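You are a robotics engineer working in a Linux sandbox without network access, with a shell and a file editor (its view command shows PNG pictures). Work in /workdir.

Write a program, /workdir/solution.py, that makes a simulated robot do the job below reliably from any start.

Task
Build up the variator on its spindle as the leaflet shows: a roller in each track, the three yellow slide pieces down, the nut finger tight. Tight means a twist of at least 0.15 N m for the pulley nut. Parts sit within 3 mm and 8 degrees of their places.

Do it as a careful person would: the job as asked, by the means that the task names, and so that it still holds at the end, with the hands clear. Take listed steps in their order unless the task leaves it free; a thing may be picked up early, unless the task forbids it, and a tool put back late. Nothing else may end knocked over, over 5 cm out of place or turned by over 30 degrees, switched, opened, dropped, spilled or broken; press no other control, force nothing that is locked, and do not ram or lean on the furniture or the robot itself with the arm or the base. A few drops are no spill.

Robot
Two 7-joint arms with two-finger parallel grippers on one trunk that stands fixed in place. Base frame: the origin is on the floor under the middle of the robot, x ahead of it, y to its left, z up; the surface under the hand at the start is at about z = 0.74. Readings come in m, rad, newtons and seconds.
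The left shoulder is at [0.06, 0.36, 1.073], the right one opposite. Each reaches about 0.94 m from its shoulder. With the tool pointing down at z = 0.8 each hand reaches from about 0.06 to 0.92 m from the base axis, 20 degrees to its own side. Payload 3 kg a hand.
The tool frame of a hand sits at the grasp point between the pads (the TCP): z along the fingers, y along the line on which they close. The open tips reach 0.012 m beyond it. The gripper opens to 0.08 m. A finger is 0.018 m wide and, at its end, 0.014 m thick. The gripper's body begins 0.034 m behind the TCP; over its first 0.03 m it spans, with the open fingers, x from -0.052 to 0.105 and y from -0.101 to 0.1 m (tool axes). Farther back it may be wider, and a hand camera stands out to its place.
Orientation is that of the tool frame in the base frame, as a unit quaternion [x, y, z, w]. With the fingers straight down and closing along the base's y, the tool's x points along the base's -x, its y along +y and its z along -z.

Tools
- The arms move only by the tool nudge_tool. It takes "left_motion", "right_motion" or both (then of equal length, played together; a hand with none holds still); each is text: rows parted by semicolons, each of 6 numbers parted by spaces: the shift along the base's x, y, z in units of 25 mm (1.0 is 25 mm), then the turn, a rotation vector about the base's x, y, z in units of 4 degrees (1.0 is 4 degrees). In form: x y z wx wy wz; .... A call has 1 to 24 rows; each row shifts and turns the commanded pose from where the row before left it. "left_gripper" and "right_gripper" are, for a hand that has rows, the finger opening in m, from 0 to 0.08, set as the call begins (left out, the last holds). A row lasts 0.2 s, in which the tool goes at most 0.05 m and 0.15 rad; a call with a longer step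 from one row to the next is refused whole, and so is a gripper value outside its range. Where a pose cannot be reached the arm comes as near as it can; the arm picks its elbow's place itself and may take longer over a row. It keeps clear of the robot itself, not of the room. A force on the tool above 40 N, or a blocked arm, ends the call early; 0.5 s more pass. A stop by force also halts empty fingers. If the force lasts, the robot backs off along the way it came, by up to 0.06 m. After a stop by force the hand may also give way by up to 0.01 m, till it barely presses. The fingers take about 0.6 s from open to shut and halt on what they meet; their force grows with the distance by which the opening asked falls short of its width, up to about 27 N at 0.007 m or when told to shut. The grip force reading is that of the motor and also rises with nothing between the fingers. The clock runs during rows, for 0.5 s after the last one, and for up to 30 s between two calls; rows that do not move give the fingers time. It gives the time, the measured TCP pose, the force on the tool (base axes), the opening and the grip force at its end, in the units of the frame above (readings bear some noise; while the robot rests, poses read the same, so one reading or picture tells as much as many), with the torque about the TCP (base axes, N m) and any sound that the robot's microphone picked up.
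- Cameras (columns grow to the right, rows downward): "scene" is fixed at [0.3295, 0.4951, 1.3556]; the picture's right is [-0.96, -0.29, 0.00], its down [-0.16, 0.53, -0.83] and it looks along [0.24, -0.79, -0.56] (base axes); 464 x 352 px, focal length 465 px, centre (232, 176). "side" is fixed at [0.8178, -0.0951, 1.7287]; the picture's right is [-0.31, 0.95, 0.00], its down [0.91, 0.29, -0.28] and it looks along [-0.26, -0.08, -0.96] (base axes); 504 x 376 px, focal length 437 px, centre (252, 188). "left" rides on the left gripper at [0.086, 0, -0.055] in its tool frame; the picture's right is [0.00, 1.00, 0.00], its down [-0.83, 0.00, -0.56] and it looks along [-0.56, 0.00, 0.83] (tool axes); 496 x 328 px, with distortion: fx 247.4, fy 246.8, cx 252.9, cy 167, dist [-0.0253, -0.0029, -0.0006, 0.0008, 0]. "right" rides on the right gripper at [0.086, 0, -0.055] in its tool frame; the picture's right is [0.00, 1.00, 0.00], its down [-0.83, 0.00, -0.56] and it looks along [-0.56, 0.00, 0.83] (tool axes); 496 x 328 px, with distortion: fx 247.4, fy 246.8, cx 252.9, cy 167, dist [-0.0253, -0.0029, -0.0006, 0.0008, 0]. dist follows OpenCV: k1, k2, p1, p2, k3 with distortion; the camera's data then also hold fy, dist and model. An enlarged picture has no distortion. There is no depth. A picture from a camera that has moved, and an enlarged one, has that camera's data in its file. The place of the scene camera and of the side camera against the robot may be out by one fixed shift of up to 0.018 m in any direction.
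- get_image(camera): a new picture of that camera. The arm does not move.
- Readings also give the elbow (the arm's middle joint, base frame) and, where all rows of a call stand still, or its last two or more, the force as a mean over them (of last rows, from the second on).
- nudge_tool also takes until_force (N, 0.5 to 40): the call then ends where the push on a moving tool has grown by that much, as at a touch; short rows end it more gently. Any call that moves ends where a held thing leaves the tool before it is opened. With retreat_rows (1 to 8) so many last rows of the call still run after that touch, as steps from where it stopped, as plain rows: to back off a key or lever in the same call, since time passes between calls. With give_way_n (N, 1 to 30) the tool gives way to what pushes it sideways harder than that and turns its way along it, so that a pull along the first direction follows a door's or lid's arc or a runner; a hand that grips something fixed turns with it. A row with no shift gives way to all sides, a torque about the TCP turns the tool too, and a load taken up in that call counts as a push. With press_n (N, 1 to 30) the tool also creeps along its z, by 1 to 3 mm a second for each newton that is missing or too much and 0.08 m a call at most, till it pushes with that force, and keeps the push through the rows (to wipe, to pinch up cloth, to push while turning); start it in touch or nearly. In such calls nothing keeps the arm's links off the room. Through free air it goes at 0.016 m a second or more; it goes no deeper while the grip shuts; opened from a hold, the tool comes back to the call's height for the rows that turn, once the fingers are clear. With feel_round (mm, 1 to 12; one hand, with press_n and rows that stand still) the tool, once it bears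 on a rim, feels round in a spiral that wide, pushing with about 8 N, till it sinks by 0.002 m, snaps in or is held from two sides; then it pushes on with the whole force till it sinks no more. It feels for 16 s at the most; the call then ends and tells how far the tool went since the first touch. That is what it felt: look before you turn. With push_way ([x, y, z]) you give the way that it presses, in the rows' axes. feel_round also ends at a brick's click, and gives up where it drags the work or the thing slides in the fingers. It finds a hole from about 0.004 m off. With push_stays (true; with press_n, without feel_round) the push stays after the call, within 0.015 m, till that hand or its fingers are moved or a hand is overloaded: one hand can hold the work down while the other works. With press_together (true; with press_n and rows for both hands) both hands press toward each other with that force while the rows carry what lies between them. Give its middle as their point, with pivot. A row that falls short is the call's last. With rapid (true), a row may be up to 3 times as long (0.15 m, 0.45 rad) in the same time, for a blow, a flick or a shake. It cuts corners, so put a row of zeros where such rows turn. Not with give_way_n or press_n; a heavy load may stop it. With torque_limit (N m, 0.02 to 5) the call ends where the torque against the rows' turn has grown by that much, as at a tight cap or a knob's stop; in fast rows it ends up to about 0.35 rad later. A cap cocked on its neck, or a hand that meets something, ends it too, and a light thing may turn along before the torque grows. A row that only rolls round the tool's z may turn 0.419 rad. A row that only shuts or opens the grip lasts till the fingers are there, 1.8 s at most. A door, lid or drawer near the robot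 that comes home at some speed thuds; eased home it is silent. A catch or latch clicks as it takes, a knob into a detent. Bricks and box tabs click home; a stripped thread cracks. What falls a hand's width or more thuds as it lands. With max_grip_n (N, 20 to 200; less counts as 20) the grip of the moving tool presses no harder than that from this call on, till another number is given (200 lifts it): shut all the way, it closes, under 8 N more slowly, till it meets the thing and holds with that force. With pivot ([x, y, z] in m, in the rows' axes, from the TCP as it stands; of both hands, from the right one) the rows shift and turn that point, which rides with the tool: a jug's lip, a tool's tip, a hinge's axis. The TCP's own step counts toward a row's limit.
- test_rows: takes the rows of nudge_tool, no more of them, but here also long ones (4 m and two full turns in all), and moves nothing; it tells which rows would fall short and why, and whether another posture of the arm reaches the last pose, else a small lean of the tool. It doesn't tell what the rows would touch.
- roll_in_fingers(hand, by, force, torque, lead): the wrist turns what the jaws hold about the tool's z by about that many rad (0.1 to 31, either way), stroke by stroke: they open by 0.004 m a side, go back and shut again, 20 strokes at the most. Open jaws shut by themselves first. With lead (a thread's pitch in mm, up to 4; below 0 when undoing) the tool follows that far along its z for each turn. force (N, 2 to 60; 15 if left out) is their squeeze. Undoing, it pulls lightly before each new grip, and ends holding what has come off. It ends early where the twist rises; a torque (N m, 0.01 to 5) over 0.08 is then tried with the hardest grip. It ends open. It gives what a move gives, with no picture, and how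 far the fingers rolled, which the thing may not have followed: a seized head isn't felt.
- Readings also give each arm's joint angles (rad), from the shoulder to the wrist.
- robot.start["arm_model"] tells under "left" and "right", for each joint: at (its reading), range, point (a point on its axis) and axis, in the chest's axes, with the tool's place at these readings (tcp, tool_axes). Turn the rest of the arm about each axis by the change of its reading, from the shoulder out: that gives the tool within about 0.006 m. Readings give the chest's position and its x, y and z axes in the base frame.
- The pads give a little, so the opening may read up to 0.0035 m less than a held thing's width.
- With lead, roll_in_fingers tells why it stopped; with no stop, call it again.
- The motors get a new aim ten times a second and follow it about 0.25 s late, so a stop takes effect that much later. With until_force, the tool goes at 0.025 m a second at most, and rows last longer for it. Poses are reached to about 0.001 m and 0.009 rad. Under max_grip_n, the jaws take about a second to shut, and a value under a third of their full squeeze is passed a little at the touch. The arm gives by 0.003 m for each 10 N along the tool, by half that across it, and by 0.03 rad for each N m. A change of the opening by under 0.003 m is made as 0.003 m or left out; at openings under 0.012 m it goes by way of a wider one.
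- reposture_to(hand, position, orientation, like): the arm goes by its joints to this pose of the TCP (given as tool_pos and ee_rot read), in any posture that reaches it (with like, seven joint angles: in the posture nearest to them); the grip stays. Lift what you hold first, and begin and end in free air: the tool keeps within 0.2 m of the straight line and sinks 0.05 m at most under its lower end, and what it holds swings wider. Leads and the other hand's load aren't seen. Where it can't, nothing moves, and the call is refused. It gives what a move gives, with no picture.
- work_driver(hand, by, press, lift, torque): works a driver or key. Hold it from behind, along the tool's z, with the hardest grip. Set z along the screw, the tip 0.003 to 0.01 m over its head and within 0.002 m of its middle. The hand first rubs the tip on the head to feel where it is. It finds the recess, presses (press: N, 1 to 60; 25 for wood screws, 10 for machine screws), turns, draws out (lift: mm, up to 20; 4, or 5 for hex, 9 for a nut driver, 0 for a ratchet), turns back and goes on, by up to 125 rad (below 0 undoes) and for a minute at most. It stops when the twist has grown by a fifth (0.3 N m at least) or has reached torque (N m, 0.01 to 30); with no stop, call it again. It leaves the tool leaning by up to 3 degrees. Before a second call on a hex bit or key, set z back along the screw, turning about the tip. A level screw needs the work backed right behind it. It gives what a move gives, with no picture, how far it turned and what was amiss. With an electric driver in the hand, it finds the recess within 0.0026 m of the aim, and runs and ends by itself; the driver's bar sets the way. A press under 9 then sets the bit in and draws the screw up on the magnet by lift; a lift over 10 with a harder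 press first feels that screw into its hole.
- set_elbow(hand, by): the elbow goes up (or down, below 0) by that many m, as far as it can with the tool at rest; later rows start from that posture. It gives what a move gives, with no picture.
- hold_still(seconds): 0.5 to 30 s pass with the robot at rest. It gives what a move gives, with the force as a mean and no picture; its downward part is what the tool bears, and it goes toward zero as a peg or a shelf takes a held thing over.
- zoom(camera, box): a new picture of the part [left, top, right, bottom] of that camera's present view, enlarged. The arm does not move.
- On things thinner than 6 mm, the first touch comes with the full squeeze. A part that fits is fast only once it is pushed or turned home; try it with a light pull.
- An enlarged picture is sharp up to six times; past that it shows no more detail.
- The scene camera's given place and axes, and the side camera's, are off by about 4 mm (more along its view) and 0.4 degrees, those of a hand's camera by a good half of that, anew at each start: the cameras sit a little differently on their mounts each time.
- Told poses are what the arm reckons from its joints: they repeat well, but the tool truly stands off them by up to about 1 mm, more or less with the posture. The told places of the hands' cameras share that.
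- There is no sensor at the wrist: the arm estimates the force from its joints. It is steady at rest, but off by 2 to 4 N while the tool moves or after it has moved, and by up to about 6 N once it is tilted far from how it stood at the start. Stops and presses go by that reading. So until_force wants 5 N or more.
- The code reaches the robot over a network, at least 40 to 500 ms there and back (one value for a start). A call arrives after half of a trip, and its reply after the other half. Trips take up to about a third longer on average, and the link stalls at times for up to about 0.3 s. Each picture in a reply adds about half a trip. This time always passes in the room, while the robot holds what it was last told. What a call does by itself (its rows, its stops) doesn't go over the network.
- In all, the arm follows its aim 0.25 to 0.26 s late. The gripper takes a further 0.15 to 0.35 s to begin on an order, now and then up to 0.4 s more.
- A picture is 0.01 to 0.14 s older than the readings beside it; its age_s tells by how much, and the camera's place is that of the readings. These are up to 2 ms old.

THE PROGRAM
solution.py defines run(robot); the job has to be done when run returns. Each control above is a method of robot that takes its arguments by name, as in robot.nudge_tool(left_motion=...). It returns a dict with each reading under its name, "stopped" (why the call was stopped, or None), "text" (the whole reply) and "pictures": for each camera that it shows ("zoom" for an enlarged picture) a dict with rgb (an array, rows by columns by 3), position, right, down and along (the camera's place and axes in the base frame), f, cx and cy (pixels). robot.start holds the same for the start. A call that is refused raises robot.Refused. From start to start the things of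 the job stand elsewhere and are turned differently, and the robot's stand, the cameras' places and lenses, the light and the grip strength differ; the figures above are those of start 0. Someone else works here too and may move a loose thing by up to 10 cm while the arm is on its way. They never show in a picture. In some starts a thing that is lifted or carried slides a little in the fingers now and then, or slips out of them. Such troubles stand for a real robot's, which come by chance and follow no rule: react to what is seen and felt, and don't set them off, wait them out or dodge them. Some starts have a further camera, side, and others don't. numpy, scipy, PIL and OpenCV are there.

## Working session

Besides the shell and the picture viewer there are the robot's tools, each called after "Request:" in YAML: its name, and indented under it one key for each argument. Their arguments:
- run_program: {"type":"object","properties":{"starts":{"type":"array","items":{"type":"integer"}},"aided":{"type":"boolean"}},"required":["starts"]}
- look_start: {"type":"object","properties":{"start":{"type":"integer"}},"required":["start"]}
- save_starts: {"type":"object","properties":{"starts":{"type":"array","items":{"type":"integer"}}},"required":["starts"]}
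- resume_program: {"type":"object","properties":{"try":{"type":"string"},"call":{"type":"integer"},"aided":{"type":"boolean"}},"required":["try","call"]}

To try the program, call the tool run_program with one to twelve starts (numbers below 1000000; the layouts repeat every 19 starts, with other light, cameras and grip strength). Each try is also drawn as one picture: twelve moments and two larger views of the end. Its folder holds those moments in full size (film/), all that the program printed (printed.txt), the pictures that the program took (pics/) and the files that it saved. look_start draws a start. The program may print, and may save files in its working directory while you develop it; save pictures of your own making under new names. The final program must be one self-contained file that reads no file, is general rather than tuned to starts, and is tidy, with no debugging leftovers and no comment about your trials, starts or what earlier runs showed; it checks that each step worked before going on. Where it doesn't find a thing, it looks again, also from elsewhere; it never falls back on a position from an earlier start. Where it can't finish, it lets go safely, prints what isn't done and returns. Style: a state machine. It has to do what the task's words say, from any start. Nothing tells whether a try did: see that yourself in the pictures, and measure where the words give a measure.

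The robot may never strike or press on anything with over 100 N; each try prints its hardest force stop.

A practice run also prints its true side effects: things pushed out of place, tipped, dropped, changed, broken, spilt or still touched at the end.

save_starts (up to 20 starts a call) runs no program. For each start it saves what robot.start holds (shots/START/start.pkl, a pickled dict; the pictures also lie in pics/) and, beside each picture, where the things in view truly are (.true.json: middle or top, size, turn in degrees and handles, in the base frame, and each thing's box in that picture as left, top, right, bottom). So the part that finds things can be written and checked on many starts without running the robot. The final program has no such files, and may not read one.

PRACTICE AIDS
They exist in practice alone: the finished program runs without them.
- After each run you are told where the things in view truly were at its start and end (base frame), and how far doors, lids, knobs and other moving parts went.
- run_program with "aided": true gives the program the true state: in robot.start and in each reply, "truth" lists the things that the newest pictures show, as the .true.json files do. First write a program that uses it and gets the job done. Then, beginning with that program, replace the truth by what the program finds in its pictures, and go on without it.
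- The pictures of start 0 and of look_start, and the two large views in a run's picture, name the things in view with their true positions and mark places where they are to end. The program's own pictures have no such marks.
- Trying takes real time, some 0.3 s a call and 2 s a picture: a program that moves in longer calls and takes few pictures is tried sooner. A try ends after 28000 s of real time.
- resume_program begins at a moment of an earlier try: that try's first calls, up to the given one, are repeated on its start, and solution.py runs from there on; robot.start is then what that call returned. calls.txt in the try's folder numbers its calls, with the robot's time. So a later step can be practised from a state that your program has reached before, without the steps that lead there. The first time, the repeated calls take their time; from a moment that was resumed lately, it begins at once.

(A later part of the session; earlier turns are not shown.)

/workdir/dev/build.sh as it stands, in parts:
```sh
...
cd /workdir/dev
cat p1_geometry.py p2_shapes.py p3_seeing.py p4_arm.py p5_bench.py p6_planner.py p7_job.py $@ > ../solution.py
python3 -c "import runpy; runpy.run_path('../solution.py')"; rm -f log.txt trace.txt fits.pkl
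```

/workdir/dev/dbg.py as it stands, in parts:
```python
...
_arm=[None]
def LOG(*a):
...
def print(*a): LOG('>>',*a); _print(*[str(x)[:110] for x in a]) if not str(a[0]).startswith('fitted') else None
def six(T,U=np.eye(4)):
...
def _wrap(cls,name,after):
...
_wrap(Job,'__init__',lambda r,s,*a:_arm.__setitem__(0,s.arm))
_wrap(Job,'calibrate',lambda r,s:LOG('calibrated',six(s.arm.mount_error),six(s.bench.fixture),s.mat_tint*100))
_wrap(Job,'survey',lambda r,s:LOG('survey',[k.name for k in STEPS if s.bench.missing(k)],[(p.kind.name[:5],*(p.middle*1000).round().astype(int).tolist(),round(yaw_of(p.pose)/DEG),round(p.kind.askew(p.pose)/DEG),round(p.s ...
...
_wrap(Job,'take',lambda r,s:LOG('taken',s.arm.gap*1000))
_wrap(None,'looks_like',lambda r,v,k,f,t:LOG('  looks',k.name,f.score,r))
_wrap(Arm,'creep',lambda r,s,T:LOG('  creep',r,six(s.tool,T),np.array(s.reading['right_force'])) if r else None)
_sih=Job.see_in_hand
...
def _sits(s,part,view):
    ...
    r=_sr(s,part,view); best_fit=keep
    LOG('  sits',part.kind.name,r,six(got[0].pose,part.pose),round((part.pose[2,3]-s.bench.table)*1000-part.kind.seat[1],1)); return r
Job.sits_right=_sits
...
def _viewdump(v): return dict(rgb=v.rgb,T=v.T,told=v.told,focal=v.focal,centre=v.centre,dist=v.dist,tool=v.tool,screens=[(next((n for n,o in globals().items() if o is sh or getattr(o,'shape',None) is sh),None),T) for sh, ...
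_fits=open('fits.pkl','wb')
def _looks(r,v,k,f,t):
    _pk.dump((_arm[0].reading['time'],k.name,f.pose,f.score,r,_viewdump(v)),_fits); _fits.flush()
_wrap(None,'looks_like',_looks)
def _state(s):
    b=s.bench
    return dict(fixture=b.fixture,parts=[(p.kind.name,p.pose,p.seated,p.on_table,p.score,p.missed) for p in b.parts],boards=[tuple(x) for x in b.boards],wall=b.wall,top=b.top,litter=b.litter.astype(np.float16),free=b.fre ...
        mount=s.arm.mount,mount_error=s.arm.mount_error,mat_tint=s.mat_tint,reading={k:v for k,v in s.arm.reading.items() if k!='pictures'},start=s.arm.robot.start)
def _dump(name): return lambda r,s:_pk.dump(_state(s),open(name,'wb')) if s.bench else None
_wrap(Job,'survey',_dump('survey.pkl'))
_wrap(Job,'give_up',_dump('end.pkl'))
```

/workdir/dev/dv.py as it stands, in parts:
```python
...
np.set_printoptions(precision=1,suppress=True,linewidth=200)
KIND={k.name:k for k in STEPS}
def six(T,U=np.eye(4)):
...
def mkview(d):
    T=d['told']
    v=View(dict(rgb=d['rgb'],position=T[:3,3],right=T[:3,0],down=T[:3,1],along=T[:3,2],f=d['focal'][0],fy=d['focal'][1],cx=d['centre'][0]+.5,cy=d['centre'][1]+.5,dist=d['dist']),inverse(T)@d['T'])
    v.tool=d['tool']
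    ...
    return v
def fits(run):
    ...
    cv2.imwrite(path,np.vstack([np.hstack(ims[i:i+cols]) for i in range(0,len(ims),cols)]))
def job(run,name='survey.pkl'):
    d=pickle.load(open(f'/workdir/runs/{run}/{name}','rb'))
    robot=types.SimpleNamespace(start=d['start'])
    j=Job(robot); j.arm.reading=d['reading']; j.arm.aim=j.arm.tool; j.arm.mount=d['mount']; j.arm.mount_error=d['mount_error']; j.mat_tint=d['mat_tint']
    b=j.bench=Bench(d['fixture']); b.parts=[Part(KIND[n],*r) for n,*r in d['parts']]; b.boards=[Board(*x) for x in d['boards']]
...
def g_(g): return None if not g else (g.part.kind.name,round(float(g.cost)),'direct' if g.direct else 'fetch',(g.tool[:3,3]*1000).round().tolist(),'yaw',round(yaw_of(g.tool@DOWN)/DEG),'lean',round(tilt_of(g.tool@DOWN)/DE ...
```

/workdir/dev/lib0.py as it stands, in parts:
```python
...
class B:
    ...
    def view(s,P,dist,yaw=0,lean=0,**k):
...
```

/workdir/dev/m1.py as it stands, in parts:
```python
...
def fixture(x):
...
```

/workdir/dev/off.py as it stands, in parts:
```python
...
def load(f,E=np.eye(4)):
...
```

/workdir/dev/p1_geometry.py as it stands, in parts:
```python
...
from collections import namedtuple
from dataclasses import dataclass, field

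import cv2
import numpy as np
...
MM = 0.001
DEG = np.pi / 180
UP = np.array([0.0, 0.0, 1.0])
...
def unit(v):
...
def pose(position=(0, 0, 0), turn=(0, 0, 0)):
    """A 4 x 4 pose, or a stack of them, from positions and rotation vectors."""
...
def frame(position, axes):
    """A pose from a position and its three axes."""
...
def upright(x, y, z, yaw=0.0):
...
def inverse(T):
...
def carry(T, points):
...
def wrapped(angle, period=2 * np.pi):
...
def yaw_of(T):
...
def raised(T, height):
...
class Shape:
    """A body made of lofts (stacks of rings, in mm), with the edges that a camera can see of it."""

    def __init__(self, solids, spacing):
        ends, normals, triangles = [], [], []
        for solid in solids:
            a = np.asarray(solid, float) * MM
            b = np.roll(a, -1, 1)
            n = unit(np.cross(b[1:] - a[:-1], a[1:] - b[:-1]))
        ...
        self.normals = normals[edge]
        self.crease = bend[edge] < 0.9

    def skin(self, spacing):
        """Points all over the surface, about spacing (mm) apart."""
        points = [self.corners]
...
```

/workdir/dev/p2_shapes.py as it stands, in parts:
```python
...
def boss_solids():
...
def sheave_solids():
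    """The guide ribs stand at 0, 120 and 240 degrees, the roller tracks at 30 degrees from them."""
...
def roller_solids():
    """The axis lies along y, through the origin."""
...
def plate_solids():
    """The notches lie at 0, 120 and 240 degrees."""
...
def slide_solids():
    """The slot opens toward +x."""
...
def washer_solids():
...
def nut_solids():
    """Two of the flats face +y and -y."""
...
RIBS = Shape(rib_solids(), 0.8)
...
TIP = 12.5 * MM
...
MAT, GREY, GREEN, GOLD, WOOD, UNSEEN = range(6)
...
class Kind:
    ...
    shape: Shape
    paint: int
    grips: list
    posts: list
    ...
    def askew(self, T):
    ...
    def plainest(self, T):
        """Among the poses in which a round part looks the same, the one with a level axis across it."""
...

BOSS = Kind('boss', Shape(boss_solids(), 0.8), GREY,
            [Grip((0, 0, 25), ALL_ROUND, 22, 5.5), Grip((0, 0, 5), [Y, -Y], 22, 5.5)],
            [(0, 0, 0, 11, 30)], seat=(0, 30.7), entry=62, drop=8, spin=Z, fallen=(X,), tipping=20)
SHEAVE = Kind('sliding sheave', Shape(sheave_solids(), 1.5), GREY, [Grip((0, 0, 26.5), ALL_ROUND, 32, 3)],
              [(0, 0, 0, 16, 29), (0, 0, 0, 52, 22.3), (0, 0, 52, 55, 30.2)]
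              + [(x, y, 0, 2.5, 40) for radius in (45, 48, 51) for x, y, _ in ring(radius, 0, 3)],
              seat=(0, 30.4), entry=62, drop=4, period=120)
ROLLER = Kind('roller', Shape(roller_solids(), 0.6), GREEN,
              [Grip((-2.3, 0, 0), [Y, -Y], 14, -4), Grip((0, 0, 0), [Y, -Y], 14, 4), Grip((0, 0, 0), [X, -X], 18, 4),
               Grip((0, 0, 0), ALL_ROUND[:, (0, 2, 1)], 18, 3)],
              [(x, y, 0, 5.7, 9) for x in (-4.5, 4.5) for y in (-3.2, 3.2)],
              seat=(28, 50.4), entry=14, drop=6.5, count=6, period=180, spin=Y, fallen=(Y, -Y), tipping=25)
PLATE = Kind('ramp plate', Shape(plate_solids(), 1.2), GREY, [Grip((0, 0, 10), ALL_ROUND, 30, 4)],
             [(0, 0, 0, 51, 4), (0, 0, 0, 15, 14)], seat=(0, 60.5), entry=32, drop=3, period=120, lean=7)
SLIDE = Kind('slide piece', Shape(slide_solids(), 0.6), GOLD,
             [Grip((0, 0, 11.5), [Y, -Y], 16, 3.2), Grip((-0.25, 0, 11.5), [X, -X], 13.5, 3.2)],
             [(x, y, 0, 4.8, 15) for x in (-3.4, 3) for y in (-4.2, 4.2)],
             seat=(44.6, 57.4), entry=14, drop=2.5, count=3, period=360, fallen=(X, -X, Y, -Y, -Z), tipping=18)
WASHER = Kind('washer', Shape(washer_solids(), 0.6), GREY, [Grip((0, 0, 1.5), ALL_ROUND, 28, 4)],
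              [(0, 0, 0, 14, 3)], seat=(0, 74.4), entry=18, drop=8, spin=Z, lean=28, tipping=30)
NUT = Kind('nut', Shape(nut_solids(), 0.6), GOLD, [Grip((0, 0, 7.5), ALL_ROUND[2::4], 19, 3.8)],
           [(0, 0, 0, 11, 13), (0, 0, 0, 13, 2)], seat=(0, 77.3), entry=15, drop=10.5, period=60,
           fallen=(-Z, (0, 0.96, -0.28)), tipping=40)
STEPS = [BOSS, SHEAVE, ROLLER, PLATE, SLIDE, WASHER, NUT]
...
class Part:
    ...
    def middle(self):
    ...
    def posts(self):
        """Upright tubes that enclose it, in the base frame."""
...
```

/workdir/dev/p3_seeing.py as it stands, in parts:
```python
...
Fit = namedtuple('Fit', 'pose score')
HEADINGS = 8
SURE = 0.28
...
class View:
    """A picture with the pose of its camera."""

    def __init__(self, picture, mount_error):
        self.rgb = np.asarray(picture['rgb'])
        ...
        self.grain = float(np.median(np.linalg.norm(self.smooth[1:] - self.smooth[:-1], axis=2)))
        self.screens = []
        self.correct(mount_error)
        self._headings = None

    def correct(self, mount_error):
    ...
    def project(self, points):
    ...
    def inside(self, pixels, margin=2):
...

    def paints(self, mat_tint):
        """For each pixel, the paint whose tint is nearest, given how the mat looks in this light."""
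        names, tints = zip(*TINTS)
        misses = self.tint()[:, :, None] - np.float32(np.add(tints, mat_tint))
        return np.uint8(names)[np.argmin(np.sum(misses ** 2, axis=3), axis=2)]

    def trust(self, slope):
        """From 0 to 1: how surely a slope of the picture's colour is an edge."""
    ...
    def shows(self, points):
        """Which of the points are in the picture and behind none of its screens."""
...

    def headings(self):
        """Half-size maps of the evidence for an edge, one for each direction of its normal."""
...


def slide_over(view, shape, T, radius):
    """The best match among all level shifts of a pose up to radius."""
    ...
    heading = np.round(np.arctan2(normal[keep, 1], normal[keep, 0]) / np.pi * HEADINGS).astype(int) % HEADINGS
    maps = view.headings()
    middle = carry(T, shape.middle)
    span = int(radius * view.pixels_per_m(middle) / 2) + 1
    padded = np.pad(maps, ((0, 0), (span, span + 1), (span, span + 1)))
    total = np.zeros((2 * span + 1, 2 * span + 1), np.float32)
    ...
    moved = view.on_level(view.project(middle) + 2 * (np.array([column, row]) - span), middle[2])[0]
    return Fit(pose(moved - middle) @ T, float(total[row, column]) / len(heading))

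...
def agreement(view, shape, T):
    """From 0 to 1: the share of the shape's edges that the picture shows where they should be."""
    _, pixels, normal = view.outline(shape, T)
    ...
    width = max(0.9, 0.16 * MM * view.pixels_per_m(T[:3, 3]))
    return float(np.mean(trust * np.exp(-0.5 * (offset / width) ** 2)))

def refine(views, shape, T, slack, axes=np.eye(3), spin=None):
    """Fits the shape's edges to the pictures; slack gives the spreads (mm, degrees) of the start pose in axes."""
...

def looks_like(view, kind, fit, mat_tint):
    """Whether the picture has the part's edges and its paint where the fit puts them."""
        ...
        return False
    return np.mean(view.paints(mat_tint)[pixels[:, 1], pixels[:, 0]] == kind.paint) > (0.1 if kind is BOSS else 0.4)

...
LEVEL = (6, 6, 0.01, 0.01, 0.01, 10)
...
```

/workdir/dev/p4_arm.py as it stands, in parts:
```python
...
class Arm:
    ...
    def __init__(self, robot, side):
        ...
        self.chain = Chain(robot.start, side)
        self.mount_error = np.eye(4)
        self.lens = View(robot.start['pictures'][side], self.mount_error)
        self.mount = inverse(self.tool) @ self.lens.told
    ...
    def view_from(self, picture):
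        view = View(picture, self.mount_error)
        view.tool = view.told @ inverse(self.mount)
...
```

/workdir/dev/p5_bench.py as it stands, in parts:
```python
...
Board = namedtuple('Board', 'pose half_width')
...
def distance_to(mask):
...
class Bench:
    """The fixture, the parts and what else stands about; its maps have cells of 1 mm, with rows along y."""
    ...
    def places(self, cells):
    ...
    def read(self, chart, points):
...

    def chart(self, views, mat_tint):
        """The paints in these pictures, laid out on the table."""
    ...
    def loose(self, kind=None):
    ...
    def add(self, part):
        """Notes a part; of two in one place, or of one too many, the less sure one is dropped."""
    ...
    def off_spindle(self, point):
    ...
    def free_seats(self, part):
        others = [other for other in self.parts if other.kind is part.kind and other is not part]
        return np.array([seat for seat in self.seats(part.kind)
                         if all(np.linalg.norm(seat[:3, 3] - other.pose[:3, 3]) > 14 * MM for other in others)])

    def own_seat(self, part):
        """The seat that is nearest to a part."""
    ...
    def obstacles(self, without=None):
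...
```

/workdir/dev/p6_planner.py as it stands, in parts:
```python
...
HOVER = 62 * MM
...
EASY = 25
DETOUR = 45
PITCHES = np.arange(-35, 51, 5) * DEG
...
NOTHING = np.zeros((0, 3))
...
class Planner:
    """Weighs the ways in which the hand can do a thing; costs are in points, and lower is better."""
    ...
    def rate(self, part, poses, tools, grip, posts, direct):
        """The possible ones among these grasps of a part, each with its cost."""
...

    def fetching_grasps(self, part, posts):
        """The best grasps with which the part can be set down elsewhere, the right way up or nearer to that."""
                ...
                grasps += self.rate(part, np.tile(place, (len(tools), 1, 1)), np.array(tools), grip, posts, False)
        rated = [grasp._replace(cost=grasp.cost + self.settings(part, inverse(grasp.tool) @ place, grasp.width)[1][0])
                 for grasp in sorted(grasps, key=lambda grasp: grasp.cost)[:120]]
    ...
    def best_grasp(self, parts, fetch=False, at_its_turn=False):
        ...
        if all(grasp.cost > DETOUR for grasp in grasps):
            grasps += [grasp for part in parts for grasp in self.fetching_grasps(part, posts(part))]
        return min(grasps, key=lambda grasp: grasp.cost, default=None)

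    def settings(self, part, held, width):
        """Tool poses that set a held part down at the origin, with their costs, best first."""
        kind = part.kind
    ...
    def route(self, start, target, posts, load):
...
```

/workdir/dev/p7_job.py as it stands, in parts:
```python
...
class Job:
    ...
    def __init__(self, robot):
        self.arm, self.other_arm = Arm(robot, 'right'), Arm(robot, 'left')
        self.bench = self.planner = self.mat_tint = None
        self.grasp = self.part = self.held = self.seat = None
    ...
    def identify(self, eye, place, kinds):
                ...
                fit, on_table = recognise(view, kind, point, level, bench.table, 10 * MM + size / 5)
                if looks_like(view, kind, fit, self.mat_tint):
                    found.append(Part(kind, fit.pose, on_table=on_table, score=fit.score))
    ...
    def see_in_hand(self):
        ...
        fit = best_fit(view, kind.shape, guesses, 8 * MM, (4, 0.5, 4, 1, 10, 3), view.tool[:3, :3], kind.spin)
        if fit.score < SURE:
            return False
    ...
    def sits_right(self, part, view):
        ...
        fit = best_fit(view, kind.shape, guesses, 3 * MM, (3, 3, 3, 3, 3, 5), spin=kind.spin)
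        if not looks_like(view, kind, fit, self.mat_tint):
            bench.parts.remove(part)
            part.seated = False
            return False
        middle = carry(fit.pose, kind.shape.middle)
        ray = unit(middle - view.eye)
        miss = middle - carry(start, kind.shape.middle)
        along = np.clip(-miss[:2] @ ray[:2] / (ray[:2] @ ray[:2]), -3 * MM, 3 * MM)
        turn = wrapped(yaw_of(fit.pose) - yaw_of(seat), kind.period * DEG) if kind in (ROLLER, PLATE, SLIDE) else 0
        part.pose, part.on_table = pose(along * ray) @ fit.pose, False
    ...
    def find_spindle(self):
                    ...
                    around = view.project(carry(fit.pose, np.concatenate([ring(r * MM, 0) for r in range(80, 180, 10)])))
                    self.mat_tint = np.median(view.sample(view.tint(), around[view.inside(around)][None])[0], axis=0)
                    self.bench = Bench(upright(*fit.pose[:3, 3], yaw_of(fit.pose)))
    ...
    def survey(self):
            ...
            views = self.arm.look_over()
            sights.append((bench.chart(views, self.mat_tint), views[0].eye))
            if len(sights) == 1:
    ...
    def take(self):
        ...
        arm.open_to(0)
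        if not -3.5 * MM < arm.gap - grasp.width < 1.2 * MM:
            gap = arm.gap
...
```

View /tmp/m.png

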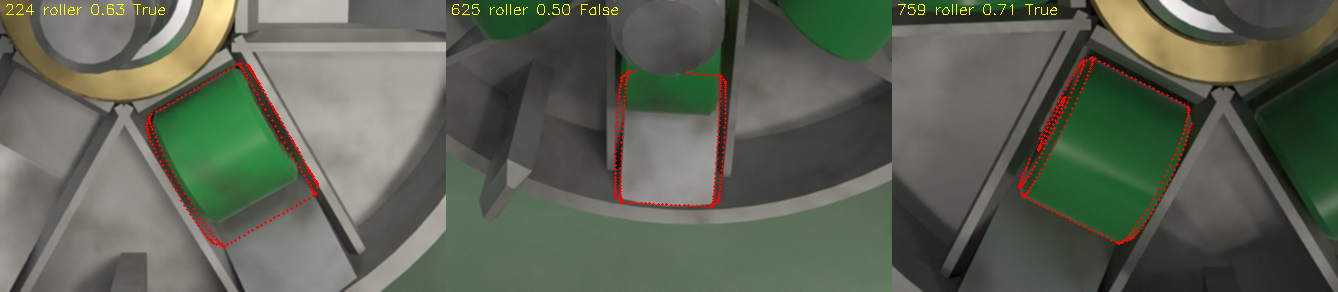

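```bash
cd /workdir/dev && cat >> dv.py <<'EOF'
NAMES={'pulley boss':BOSS,'sliding sheave':SHEAVE,'roller weight':ROLLER,'ramp plate':PLATE,'slide piece':SLIDE,'pulley washer':WASHER,'pulley nut':NUT}
def truth(k):
    things=[]
    for f in glob.glob(f'/workdir/shots/{k}/pics/*.true.json'):
        for t in json.load(open(f))['things']:
            if not any(t['name']==o['name'] and np.allclose(t['centre'],o['centre'],atol=.002) for o in things): things.append(t)
    return things
def mock(k):
    start=pickle.load(open(f'/workdir/shots/{k}/start.pkl','rb'))
    j=Job(types.SimpleNamespace(start=start)); th=truth(k)
    rb=[t for t in th if t['name']=='release bearing']; sp=sorted([t['centre'] for t in th if t['name']=='steel plate'])
    x0,y0=(rb[0]['centre'][0]+.143,rb[0]['centre'][1]-.412) if rb else (sp[0][0]+.143,sp[0][1]-.302)
    b=j.bench=Bench(upright(x0,y0,.74)); b.wall=y0-.35
    b.boards=[Board(upright(x0+.238,y0+.47,.74),.15)]
    for t in th:
        if t['name']=='leaflet' and t['centre'][1]<y0+.25:
            yaw=(t['yaw']+90)*DEG; b.boards.append(Board(upright(t['centre'][0]-.0913*np.cos(yaw),t['centre'][1]-.0913*np.sin(yaw),.74,yaw),.216))
        if t['name'] in NAMES:
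            kind=NAMES[t['name']]; T=upright(0,0,0,(t['yaw']+(30 if kind in (SHEAVE,PLATE,NUT) else 0))*DEG)
            b.parts.append(Part(kind,pose(np.array(t['centre'])-carry(T,kind.shape.middle))@T))
    cells=b.places(np.mgrid[0:660,0:840].T)
    b.top=(cells[...,0]>x0-.23)&(cells[...,1]>b.wall)&(cells[...,1]<y0+.24)&(cells[...,0]<x0+.17)
    b.free=distance_to(~b.top)
    j.planner=Planner(j.arm,b); return j
EOF
cat > o7.py <<'EOF'
from dv import *
for k in range(19):
    j=mock(k); b=j.bench; out=[]
    for p in b.parts:
        g=j.planner.best_grasp([p],at_its_turn=True)
        if not g or g.cost>30:
            now=j.planner.best_grasp([p],fetch=True) if not g or g.cost>70 else 0
            out.append(f"{p.kind.name[:6]}({p.middle[0]*1000:.0f},{p.middle[1]*1000:.0f},r{np.linalg.norm((p.middle-j.arm.chain.shoulder)[:2])*1000:.0f},s{b.off_spindle(p.middle)*1000:.0f}):{round(g.cost) if g else None}"+('' if now==0 else f"/{round(now.cost) if now else 'NONE'}"))
    print(k,len(b.parts),len(b.boards),(b.fixture[:2,3]*1000).round(),' '.join(out),flush=True)
EOF
time python3 o7.py
```

```text
0 14 1 [ 633. -185.] roller(832,16,r858,s283):61 roller(712,-143,r687,s89):57 nut(549,-223,r508,s92):57
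1 14 1 [ 683. -235.] roller(619,-183,r586,s82):None/91 slide (616,-297,r560,s91):58 slide (738,-290,r682,s78):81/60 slide (603,-218,r561,s82):67 washer(765,-155,r734,s115):69
2 14 1 [ 533. -235.] roller(657,-172,r626,s139):52 ramp p(383,-451,r336,s263):49 washer(688,-276,r634,s160):48
3 14 1 [ 633. -235.] roller(496,-233,r454,s137):48 roller(804,-21,r817,s274):55 slide (530,-235,r486,s103):55 washer(741,-197,r700,s114):58
4 14 1 [ 658. -285.] roller(609,-238,r562,s68):33 roller(699,-335,r639,s65):None/NONE ramp p(380,-503,r350,s353):49 slide (686,-250,r635,s45):None/NONE washer(630,-407,r572,s125):47 nut(629,-316,r571,s42):None/NONE
5 14 1 [ 758. -185.] roller(703,-302,r645,s129):47 roller(751,-89,r742,s96):58 roller(696,-117,r681,s92):58 roller(776,-126,r753,s62):None/NONE slide (785,-292,r728,s110):56 washer(764,-193,r723,s10):None/NONE nut(741,-257,r689,s74):84/52
6 14 1 [ 608. -285.] boss(333,-259,r291,s276):52 roller(601,-188,r568,s97):56 roller(683,-310,r625,s79):71/51 ramp p(334,-535,r325,s371):53 slide (558,-217,r518,s84):63 washer(629,-313,r571,s35):None/NONE nut(573,-334,r514,s60):None/NONE
7 14 1 [ 583. -285.] slide (667,-212,r625,s111):56 slide (665,-278,r611,s82):62
8 14 1 [ 633. -285.] roller(531,-260,r481,s105):58 slide (539,-329,r480,s104):57 slide (722,-309,r664,s92):53 washer(731,-235,r682,s110):None/48
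9 14 1 [ 608. -185.] roller(679,-217,r635,s78):None/NONE roller(631,-108,r624,s80):None/82 ramp p(324,-281,r276,s300):54 washer(574,-222,r532,s50):None/NONE
10 14 1 [ 608. -185.] boss(300,-263,r259,s318):57 ramp p(365,-452,r319,s361):64 slide (624,-199,r586,s21):None/NONE slide (278,-161,r295,s331):52 slide (545,-228,r503,s76):None/NONE washer(588,-143,r571,s47):None/NONE
11 14 1 [ 708. -285.] roller(678,-346,r618,s68):None/NONE washer(728,-195,r688,s92):None/48 nut(725,-326,r666,s44):None/NONE
12 14 1 [ 583. -185.] roller(628,-100,r625,s96):56
13 14 1 [ 608. -185.] roller(585,-103,r584,s85):70/53 roller(354,-22,r448,s302):47 roller(640,-217,r597,s45):None/NONE roller(491,-100,r503,s145):48 slide (309,-195,r299,s299):52 washer(583,-229,r539,s51):None/NONE
14 14 1 [ 658. -235.] boss(359,-271,r312,s301):49 roller(695,-317,r636,s90):59 slide (669,-229,r623,s13):None/NONE washer(616,-336,r556,s109):None/47
15 14 1 [ 483. -285.] boss(403,-539,r387,s266):50 ramp p(391,-411,r335,s156):50 slide (374,-296,r320,s110):None/50 slide (552,-196,r518,s113):53 nut(503,-395,r444,s112):35
16 14 1 [ 708. -185.] roller(663,-245,r614,s75):None/NONE washer(688,-118,r673,s70):None/72 nut(724,-230,r677,s48):None/NONE
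17 14 1 [ 583. -185.] roller(454,-231,r414,s137):47 roller(585,-262,r534,s77):67 slide (524,-96,r534,s107):57 slide (479,-182,r455,s104):58 slide (489,-231,r448,s105):None/46
18 14 1 [ 633. -185.] 
real	0m16.920s
user	0m16.870s
sys	0m0.236s
```

```bash
cd /workdir/dev && cat > o8.py <<'EOF'
from dv import *
import collections
for k in range(19):
    th=truth(k); c=collections.Counter(t['name'] for t in th if t['name'] not in NAMES)
    f=f'/workdir/runs/018_start{k}/tiles.pkl'
    F=pickle.load(open(f,'rb'))[0] if os.path.exists(f) else None
    print(k,dict(c),[(t['name'][:3],t['centre'][:2],t['yaw']) for t in th if t['name'] not in NAMES][:3],None if F is None else (F[:2,3]*1000).round())
EOF
python3 o8.py
```

```text
0 {'steel plate': 1, 'release bearing': 1} [('ste', [0.49, 0.117], -90.0), ('rel', [0.49, 0.227], -90.0)] None
1 {'steel plate': 1, 'release bearing': 1} [('ste', [0.54, 0.067], -90.0), ('rel', [0.54, 0.177], -90.0)] None
2 {'steel plate': 2} [('ste', [0.515, 0.067], -90.0), ('ste', [0.39, 0.067], -90.0)] [ 535. -237.]
3 {'steel plate': 2} [('ste', [0.49, 0.067], -90.0), ('ste', [0.615, 0.067], -90.0)] [ 635. -229.]
4 {'steel plate': 2} [('ste', [0.515, 0.017], -90.0), ('ste', [0.64, 0.017], -90.0)] [ 531. -287.]
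5 {'steel plate': 1, 'clutch bolt': 1} [('ste', [0.615, 0.117], -90.0), ('clu', [0.628, 0.223], -90.0)] [ 635. -185.]
6 {'steel plate': 2} [('ste', [0.465, 0.017], -90.0), ('ste', [0.59, 0.017], -90.0)] None
7 {'steel plate': 2} [('ste', [0.565, 0.017], -90.0), ('ste', [0.44, 0.017], -90.0)] [ 580. -285.]
8 {'steel plate': 2} [('ste', [0.615, 0.017], -90.0), ('ste', [0.49, 0.017], -90.0)] [ 628. -285.]
9 {'steel plate': 2} [('ste', [0.465, 0.117], -90.0), ('ste', [0.59, 0.117], -90.0)] None
10 {'steel plate': 2} [('ste', [0.465, 0.117], -90.0), ('ste', [0.59, 0.117], -90.0)] None
11 {'steel plate': 1, 'clutch bolt': 1} [('ste', [0.565, 0.017], -90.0), ('clu', [0.628, 0.123], -90.0)] [ 585. -284.]
12 {'steel plate': 2} [('ste', [0.44, 0.117], -90.0), ('ste', [0.565, 0.117], -90.0)] [ 588. -184.]
13 {'steel plate': 2} [('ste', [0.465, 0.117], -90.0), ('ste', [0.59, 0.117], -90.0)] [ 482. -188.]
14 {'steel plate': 2} [('ste', [0.515, 0.067], -90.0), ('ste', [0.64, 0.067], -90.0)] None
15 {'steel plate': 2} [('ste', [0.34, 0.017], -90.0), ('ste', [0.465, 0.017], -90.0)] None
16 {'steel plate': 1, 'clutch bolt': 1} [('ste', [0.565, 0.117], -90.0), ('clu', [0.628, 0.223], -90.0)] [ 585. -186.]
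17 {'steel plate': 2} [('ste', [0.44, 0.117], -90.0), ('ste', [0.565, 0.117], -90.0)] None
18 {'steel plate': 1, 'release bearing': 1} [('ste', [0.49, 0.117], -90.0), ('rel', [0.49, 0.227], -90.0)] None
```

```bash
cd /workdir/dev && python3 - <<'EOF'
s=open('dv.py').read()
a=s.index("    rb=[t for t in th"); b=s.index("    b=j.bench=Bench(upright(x0")
s=s[:a]+"""    sp=sorted([t['centre'] for t in th if t['name']=='steel plate']); y0=sp[0][1]-.302
    xy=np.array([t['centre'][:2] for t in th if t['name'] in NAMES])
    x0=max([sp[0][0]+d for d in (.143,.018,-.107)],key=lambda x:np.abs(xy-(x,y0)).max(1).min()-0.1*abs(xy[:,0].mean()-x))
"""+s[b:]
s=s.replace("b.boards=[Board(upright(x0+.238,y0+.47,.74),.15)]","b.boards=[Board(upright(x0+.238,y0+.47,.74),.15),Board(upright(max(x0+.18,xy[xy[:,1]<y0+.17,0].max()+.03),y0-.05,.74),.216)]")
open('dv.py','w').write(s)
EOF
python3 o7.py
```

```text
0 14 2 [ 633. -185.] roller(832,16,r858,s283):None/NONE roller(712,-143,r687,s89):57 washer(771,-163,r737,s140):64 nut(549,-223,r508,s92):57
1 14 2 [ 433. -235.] roller(856,-445,r800,s472):60 roller(834,-173,r796,s406):50 washer(765,-155,r734,s342):49
2 14 2 [ 533. -235.] roller(657,-172,r626,s139):54 ramp p(383,-451,r336,s263):49 slide (658,-98,r653,s185):48 washer(688,-276,r634,s160):59
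3 14 2 [ 633. -235.] roller(496,-233,r454,s137):48 roller(804,-21,r817,s274):55 slide (530,-235,r486,s103):55 slide (794,-162,r760,s177):49 washer(741,-197,r700,s114):69
4 14 2 [ 533. -285.] roller(609,-238,r562,s89):76/60 ramp p(380,-503,r350,s266):49 slide (686,-250,r635,s157):None/63 slide (524,-197,r492,s88):57 washer(630,-407,r572,s156):47 nut(629,-316,r571,s101):57
5 14 2 [ 633. -185.] roller(776,-126,r753,s155):None/77 slide (785,-292,r728,s186):55 slide (644,-86,r645,s100):55 washer(764,-193,r723,s131):84/48
6 14 2 [ 483. -285.] boss(333,-259,r291,s152):52 roller(683,-310,r625,s202):48 ramp p(334,-535,r325,s291):53 slide (474,-381,r414,s96):53 slide (558,-217,r518,s101):58 washer(629,-313,r571,s149):48 nut(573,-334,r514,s102):55
7 14 2 [ 583. -285.] roller(709,-187,r672,s160):47 slide (667,-212,r625,s111):56 slide (665,-278,r611,s82):62
8 14 2 [ 633. -285.] roller(531,-260,r481,s105):58 slide (802,-236,r752,s176):66 slide (539,-329,r480,s104):57 slide (722,-309,r664,s92):53 washer(731,-235,r682,s110):None/48
9 14 2 [ 483. -185.] roller(387,-199,r364,s97):59 roller(679,-217,r635,s199):None/NONE ramp p(324,-281,r276,s186):54 washer(574,-222,r532,s98):None/47
10 14 2 [ 483. -185.] boss(300,-263,r259,s199):57 roller(352,-210,r328,s133):47 roller(372,-95,r409,s143):49 ramp p(365,-452,r319,s292):64 slide (624,-199,r586,s142):79/70 slide (278,-161,r295,s206):52 slide (545,-228,r503,s75):91/66 washer(588,-143,r571,s113):76/48
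11 14 2 [ 583. -285.] roller(490,-229,r449,s109):55 slide (493,-303,r437,s92):None/47 washer(728,-195,r688,s171):48 nut(725,-326,r666,s148):72/47
12 14 2 [ 583. -185.] roller(628,-100,r625,s96):56
13 14 2 [ 483. -185.] roller(354,-22,r448,s208):47 slide (309,-195,r299,s174):52 washer(583,-229,r539,s109):87/47
14 14 2 [ 533. -235.] boss(359,-271,r312,s178):49 roller(439,-138,r439,s135):49 slide (669,-229,r623,s136):60 slide (414,-289,r361,s131):47 slide (510,-129,r506,s108):57 washer(616,-336,r556,s131):47
15 14 2 [ 483. -285.] boss(403,-539,r387,s266):50 roller(660,-157,r633,s218):49 ramp p(391,-411,r335,s156):50 slide (374,-296,r320,s110):None/50 slide (552,-196,r518,s113):53 nut(503,-395,r444,s112):35
16 14 2 [ 583. -185.] roller(752,-82,r746,s198):48 washer(688,-118,r673,s125):51 nut(724,-230,r677,s148):53
17 14 2 [ 583. -185.] roller(454,-231,r414,s137):47 roller(585,-262,r534,s77):67 slide (524,-96,r534,s107):57 slide (479,-182,r455,s104):58 slide (489,-231,r448,s105):None/46
18 14 2 [ 633. -185.] roller(803,-54,r803,s215):50
```

```bash
cd /workdir/dev && cat > o9.py <<'EOF'
from dv import *
import collections
res=collections.defaultdict(list)
for run in sys.argv[1:]:
    j=job(run)
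    for t,name,T,score,ok,d in fits(run):
        k=KIND[name]
        if score<0.28: continue
        v=mkview(d)
        points = carry(T, k.shape.middle + 0.85 * (k.skin - k.shape.middle))
        px = np.round(v.project(points[v.shows(points)])).astype(int)
        if len(px)<8: continue
        sh=np.mean(v.paints(j.mat_tint)[px[:,1],px[:,0]]==k.paint)
        res[name].append((round(score*100),round(sh*100)))
for key in sorted(res): print(key,sorted(set(res[key]))[::max(1,len(set(res[key]))//22)])
EOF
python3 o9.py 024_start0 024_start1 020_start0
```

```text
boss [(31, 38), (61, 41), (61, 67), (63, 36), (64, 32), (65, 68), (71, 36), (71, 67), (76, 100)]
nut [(29, 64), (30, 92), (31, 72), (34, 92), (34, 93), (35, 91), (62, 98), (63, 98), (70, 75), (71, 77), (72, 82)]
ramp plate [(29, 79), (30, 80), (49, 96), (49, 97), (50, 96), (50, 97)]
roller [(41, 63), (49, 83), (51, 78), (55, 84), (57, 90), (59, 84), (61, 87), (61, 100), (63, 71), (64, 100), (67, 100), (68, 93), (70, 78), (71, 100), (72, 98), (73, 100), (74, 90), (75, 94), (76, 100), (77, 100), (79, 100), (81, 100)]
slide piece [(34, 96), (36, 96), (40, 96), (45, 72), (47, 74), (52, 69), (58, 100), (59, 100), (60, 100), (66, 100), (67, 100), (68, 100), (69, 100), (70, 100), (71, 100), (74, 100)]
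sliding sheave [(56, 93), (58, 84), (59, 85), (60, 84), (60, 85), (61, 84), (61, 93)]
washer [(29, 97), (31, 97), (32, 49), (32, 76), (32, 89), (33, 99), (34, 26), (34, 99), (47, 68), (47, 71), (64, 83), (65, 82), (65, 83), (73, 89)]
```

```bash
cd /workdir/dev && cat > ed.py <<'EOF'
def sub(f,a,b):
    s=open(f).read(); assert s.count(a)==1,(f,a,s.count(a)); open(f,'w').write(s.replace(a,b))
def between(f,a,b,new):
    s=open(f).read(); i=s.index(a); k=s.index(b,i); open(f,'w').write(s[:i]+new+s[k:])
EOF
python3 - <<'EOF'
from ed import *
f='p1_geometry.py'
sub(f,'''    """A body made of lofts (stacks of rings, in mm), with the edges that a camera can see of it."""

    def __init__(self, solids, spacing):
''','''    """A body made of lofts (stacks of rings, in mm), with the edges that a camera can see of it.

    Its paint, if it has one, shows on at least the share of it that cover gives.
    """

    def __init__(self, solids, spacing, paint=None, cover=1.0):
''')
sub(f,"""        self.crease = bend[edge] < 0.9
""","""        self.crease = bend[edge] < 0.9
        self.paint, self.cover = paint, cover
        self.inside = None if paint is None else self.middle + 0.85 * (self.skin(5) - self.middle)
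""")
f='p2_shapes.py'
sub(f,"    paint: int\n","")
sub(f,"Shape(boss_solids(), 0.8), GREY,","Shape(boss_solids(), 0.8, GREY, 0.25),")
sub(f,"Shape(sheave_solids(), 1.5), GREY,","Shape(sheave_solids(), 1.5, GREY, 0.6),")
sub(f,"Shape(roller_solids(), 0.6), GREEN,","Shape(roller_solids(), 0.6, GREEN, 0.9),")
sub(f,"Shape(plate_solids(), 1.2), GREY,","Shape(plate_solids(), 1.2, GREY, 0.7),")
sub(f,"Shape(slide_solids(), 0.6), GOLD,","Shape(slide_solids(), 0.6, GOLD, 0.9),")
sub(f,"Shape(washer_solids(), 0.6), GREY,","Shape(washer_solids(), 0.6, GREY, 0.6),")
sub(f,"Shape(nut_solids(), 0.6), GOLD,","Shape(nut_solids(), 0.6, GOLD, 0.65),")
f='p3_seeing.py'
sub(f,"def __init__(self, picture, mount_error):","def __init__(self, picture, mount_error, mat_tint=None):")
sub(f,"""        self.screens = []
        self.correct(mount_error)
        self._headings = None
""","""        self.mat_tint = mat_tint
        self.screens = []
        self.correct(mount_error)
""")
sub(f,"    def paints(self, mat_tint):","    @cached_property\n    def paints(self):")
sub(f,"np.add(tints, mat_tint)","np.add(tints, self.mat_tint)")
between(f,"    def headings(self):","def slide_over",'''    @cached_property
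    def headings(self):
        """Half-size maps of the evidence for an edge, one for each direction of its normal."""
        gx, gy = (cv2.Sobel(self.smooth, cv2.CV_32F, *order) / 8 for order in ((1, 0), (0, 1)))
        maps = []
        for angle in np.arange(HEADINGS) * np.pi / HEADINGS:
            c, s = np.float32(np.cos(angle)), np.float32(np.sin(angle))
            across, along = np.linalg.norm(gx * c + gy * s, axis=2), np.linalg.norm(gy * c - gx * s, axis=2)
            evidence = self.trust(across) * across ** 2 / (across ** 2 + 4 * along ** 2 + 1e-6)
            maps.append(cv2.GaussianBlur(evidence, (0, 0), 1.5)[::2, ::2])
        return np.array(maps)

    def painted(self, shape, T):
        """From 0 to 1: how fully the picture has the shape's paint where the pose puts it."""
        if shape.paint is None:
            return 1.0
        points = carry(T, shape.inside[::1 + len(shape.inside) // 200])
        columns, rows = np.round(self.project(points[self.shows(points)])).astype(int).T
        return min(1.0, np.sum(self.paints[rows, columns] == shape.paint) / max(len(rows), 8) / shape.cover)


''')
sub(f,"    maps = view.headings()\n","")
sub(f,"np.pad(maps,","np.pad(view.headings,")
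sub(f,"""    return Fit(pose(moved - middle) @ T, float(total[row, column]) / len(heading))""","""    T = pose(moved - middle) @ T
    return Fit(T, float(total[row, column]) / len(heading) * view.painted(shape, T))""")
sub(f,'''"""From 0 to 1: the share of the shape's edges that the picture shows where they should be."""''','''"""From 0 to 1: how well the picture shows the shape's edges and paint where they should be."""''')
sub(f,"return float(np.mean(trust * np.exp(-0.5 * (offset / width) ** 2)))","return float(np.mean(trust * np.exp(-0.5 * (offset / width) ** 2))) * view.painted(shape, T)")
between(f,"def looks_like","FREE = ","")
sub('p1_geometry.py',"from dataclasses import dataclass, field\n","from dataclasses import dataclass, field\nfrom functools import cached_property\n")
f='p4_arm.py'
sub(f,"        self.mount_error = np.eye(4)\n","        self.mount_error, self.mat_tint = np.eye(4), None\n")
sub(f,"view = View(picture, self.mount_error)","view = View(picture, self.mount_error, self.mat_tint)")
f='p5_bench.py'
sub(f,"def chart(self, views, mat_tint):","def chart(self, views):")
sub(f,"view.paints(mat_tint)","view.paints")
sub(f,"""        others = [other for other in self.parts if other.kind is part.kind and other is not part]
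        return np.array([seat for seat in self.seats(part.kind)
                         if all(np.linalg.norm(seat[:3, 3] - other.pose[:3, 3]) > 14 * MM for other in others)])
""","""        others = [other for other in self.parts if other.kind is part.kind and other is not part]
        seats = self.seats(part.kind)
        return seats[[all(np.linalg.norm(seat[:2, 3] - other.pose[:2, 3]) > 12 * MM for other in others) for seat in seats]]
""")
f='p6_planner.py'
between(f,"    def fetching_grasps","        rated = [",'''    def fetching_grasps(self, part, posts, skews=(0,)):
        """The best grasps with which the part can be set down elsewhere; skews turn the fingers off its faces."""
        kind, place, grasps = part.kind, part.kind.plainest(part.pose), []
        pitches = PITCHES[np.abs(PITCHES) < 31 * DEG] if kind in (SHEAVE, PLATE) else PITCHES
        for grip, skew in itertools.product(kind.grips[kind is ROLLER:], skews):
            tools = []
            for axis in np.array(grip.axes) @ (upright(0, 0, 0, skew) @ place)[:3, :3].T:
                if abs(axis[2]) < 0.15 and not (skew and len(grip.axes) > 6):
                    up = unit(UP - axis[2] * axis)
                    centre = carry(place, np.multiply(grip.centre, MM)) + (TIP + (0.5 - grip.bite) * MM) * up
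                    tools += list(frame(centre, [np.cross(up, axis), axis, -up]) @ pose(turn=np.outer(pitches, Y)))
            if tools:
                across = np.ptp(carry(place, kind.shape.corners) @ tools[0][:3, 1]) / MM if skew else grip.width
                poses = np.tile(place, (len(tools), 1, 1))
                grasps += self.rate(part, poses, np.array(tools), grip._replace(width=across), posts, False)
''')
sub(f,"""            grasps += [grasp for part in parts for grasp in self.fetching_grasps(part, posts(part))]
""","""            grasps += [grasp for part in parts for grasp in self.fetching_grasps(part, posts(part))]
        if all(grasp.cost > DETOUR + EASY for grasp in grasps) and not at_its_turn:
            grasps += [grasp._replace(cost=grasp.cost + EASY)
                       for part in parts for grasp in self.fetching_grasps(part, posts(part), SKEWS)]
""")
sub(f,"LIFTS = ","SKEWS = np.array([-28, -14, 14, 28]) * DEG\nLIFTS = ")
f='p7_job.py'
sub(f,"self.bench = self.planner = self.mat_tint = None","self.bench = self.planner = None")
sub(f,"                if looks_like(view, kind, fit, self.mat_tint):","                if fit.score > SURE:")
sub(f,"""        if not looks_like(view, kind, fit, self.mat_tint):
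            bench.parts.remove(part)
            part.seated""","""        fit = max(fit, refine([view], kind.shape, start, LEVEL, spin=kind.spin), key=lambda fit: fit.score)
        if fit.score < SURE:
            bench.parts.remove(part)
            part.seated""")
sub(f,"        if not looks_like(view, kind, fit, self.mat_tint):","        if fit.score < SURE:")
sub(f,"""        middle = carry(fit.pose, kind.shape.middle)
        ray = unit(middle - view.eye)
        miss = middle - carry(start, kind.shape.middle)
        along = np.clip(-miss[:2] @ ray[:2] / (ray[:2] @ ray[:2]), -3 * MM, 3 * MM)
""","""        middle = carry(fit.pose, kind.shape.middle)
        ray = unit(middle - view.eye)
        miss = middle - carry(start, kind.shape.middle)
        along = np.clip(-miss @ ray, -1 * MM, 1 * MM)
""")
sub(f,"self.mat_tint = np.median","arm.mat_tint = np.median")
sub(f,"bench.chart(views, self.mat_tint)","bench.chart(views)")
sub(f,"        if not -3.5 * MM < arm.gap - grasp.width < 1.2 * MM:","        if not (min(grip.width for grip in kind.grips) - 3.5) * MM < arm.gap < grasp.width + 1.2 * MM:")
f='dbg.py'
sub(f,"s.mat_tint*100","s.arm.mat_tint*100")
sub(f,"mat_tint=s.mat_tint","mat_tint=s.arm.mat_tint")
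sub(f,"_wrap(None,'looks_like',lambda r,v,k,f,t:LOG('  looks',k.name,f.score,r))\n","")
between(f,"def _looks(","def _state",'''def _keep(v,k,f,tag):
    _pk.dump((_arm[0].reading['time'],k.name+' '+tag,f.pose,f.score,f.score>SURE,dict(_viewdump(v),mat_tint=v.mat_tint)),_fits); _fits.flush()
def _rec(r,v,k,*a):
    LOG('  looks',k.name,r[0].score,r[1]); _keep(v,k,r[0],'rec')
_wrap(None,'recognise',_rec)
def _bf2(r,v,shape,*a,**kw):
    k=next((k for k in STEPS if k.shape is shape or (shape is RIBS and k is SHEAVE)),None)
    if k: _keep(v,k,r,'fit')
_wrap(None,'best_fit',_bf2)
''')
sub(f,"LOG('  sits',part.kind.name,r,six(got[0].pose,part.pose),round((part.pose[2,3]-s.bench.table)*1000-part.kind.seat[1],1)); return r","st=s.bench.own_seat(part); LOG('  sits',part.kind.name,r,got[0].score,np.r_[(inverse(st)@got[0].pose)[:3,3]*1000,part.kind.askew(got[0].pose)/DEG,wrapped(yaw_of(got[0].pose)-yaw_of(st),(part.kind.period or 1)*DEG)/DEG]); return r")
sub(f,"_wrap(Job,'survey',_dump('survey.pkl'))","import os as _os\n_wrap(Job,'survey',lambda r,s:_dump('survey.pkl' if _os.path.exists('first.pkl') else 'first.pkl')(r,s))")
f='dv.py'
sub(f,"inverse(T)@d['T'])","inverse(T)@d['T'],d.get('mat_tint'))")
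sub(f,"j.mat_tint=d['mat_tint']","j.arm.mat_tint=d['mat_tint']")
sub(f,"name='survey.pkl'","name='first.pkl'")
sub(f,"KIND={k.name:k for k in STEPS}","KIND={k.name+s:k for k in STEPS for s in ('',' rec',' fit')}")
EOF
./build.sh dbg.py; cat > o4.py <<'EOF'
from dv import *
j=job('024_start0','end.pkl'); b=j.bench; P=j.planner
part=b.loose(ROLLER)[0]; g=P.best_grasp([part]); print(g_(g), g.width)
print([six(x) for x in P.route(j.arm.aim,raised(g.tool,HOVER),b.obstacles(),NOTHING)[:2]])
j=job('020_start1','end.pkl') if 0 else None
for t,name,T,score,ok,d in fits('024_start1'):
    if abs(t-224)<1:
        j=job('024_start1','end.pkl'); d['mat_tint']=j.arm.mat_tint; v=mkview(d); p=Part(ROLLER,T); j.bench.parts.append(p)
        print(agreement(v,ROLLER.shape,T), j.sits_right(p,v), six(p.pose))
EOF
python3 o4.py
```

```text
Traceback (most recent call last):
  File "/workdir/dev/o4.py", line 3, in <module>
    part=b.loose(ROLLER)[0]; g=P.best_grasp([part]); print(g_(g), g.width)
                                                                  ^^^^^^^
AttributeError: 'NoneType' object has no attribute 'width'
```

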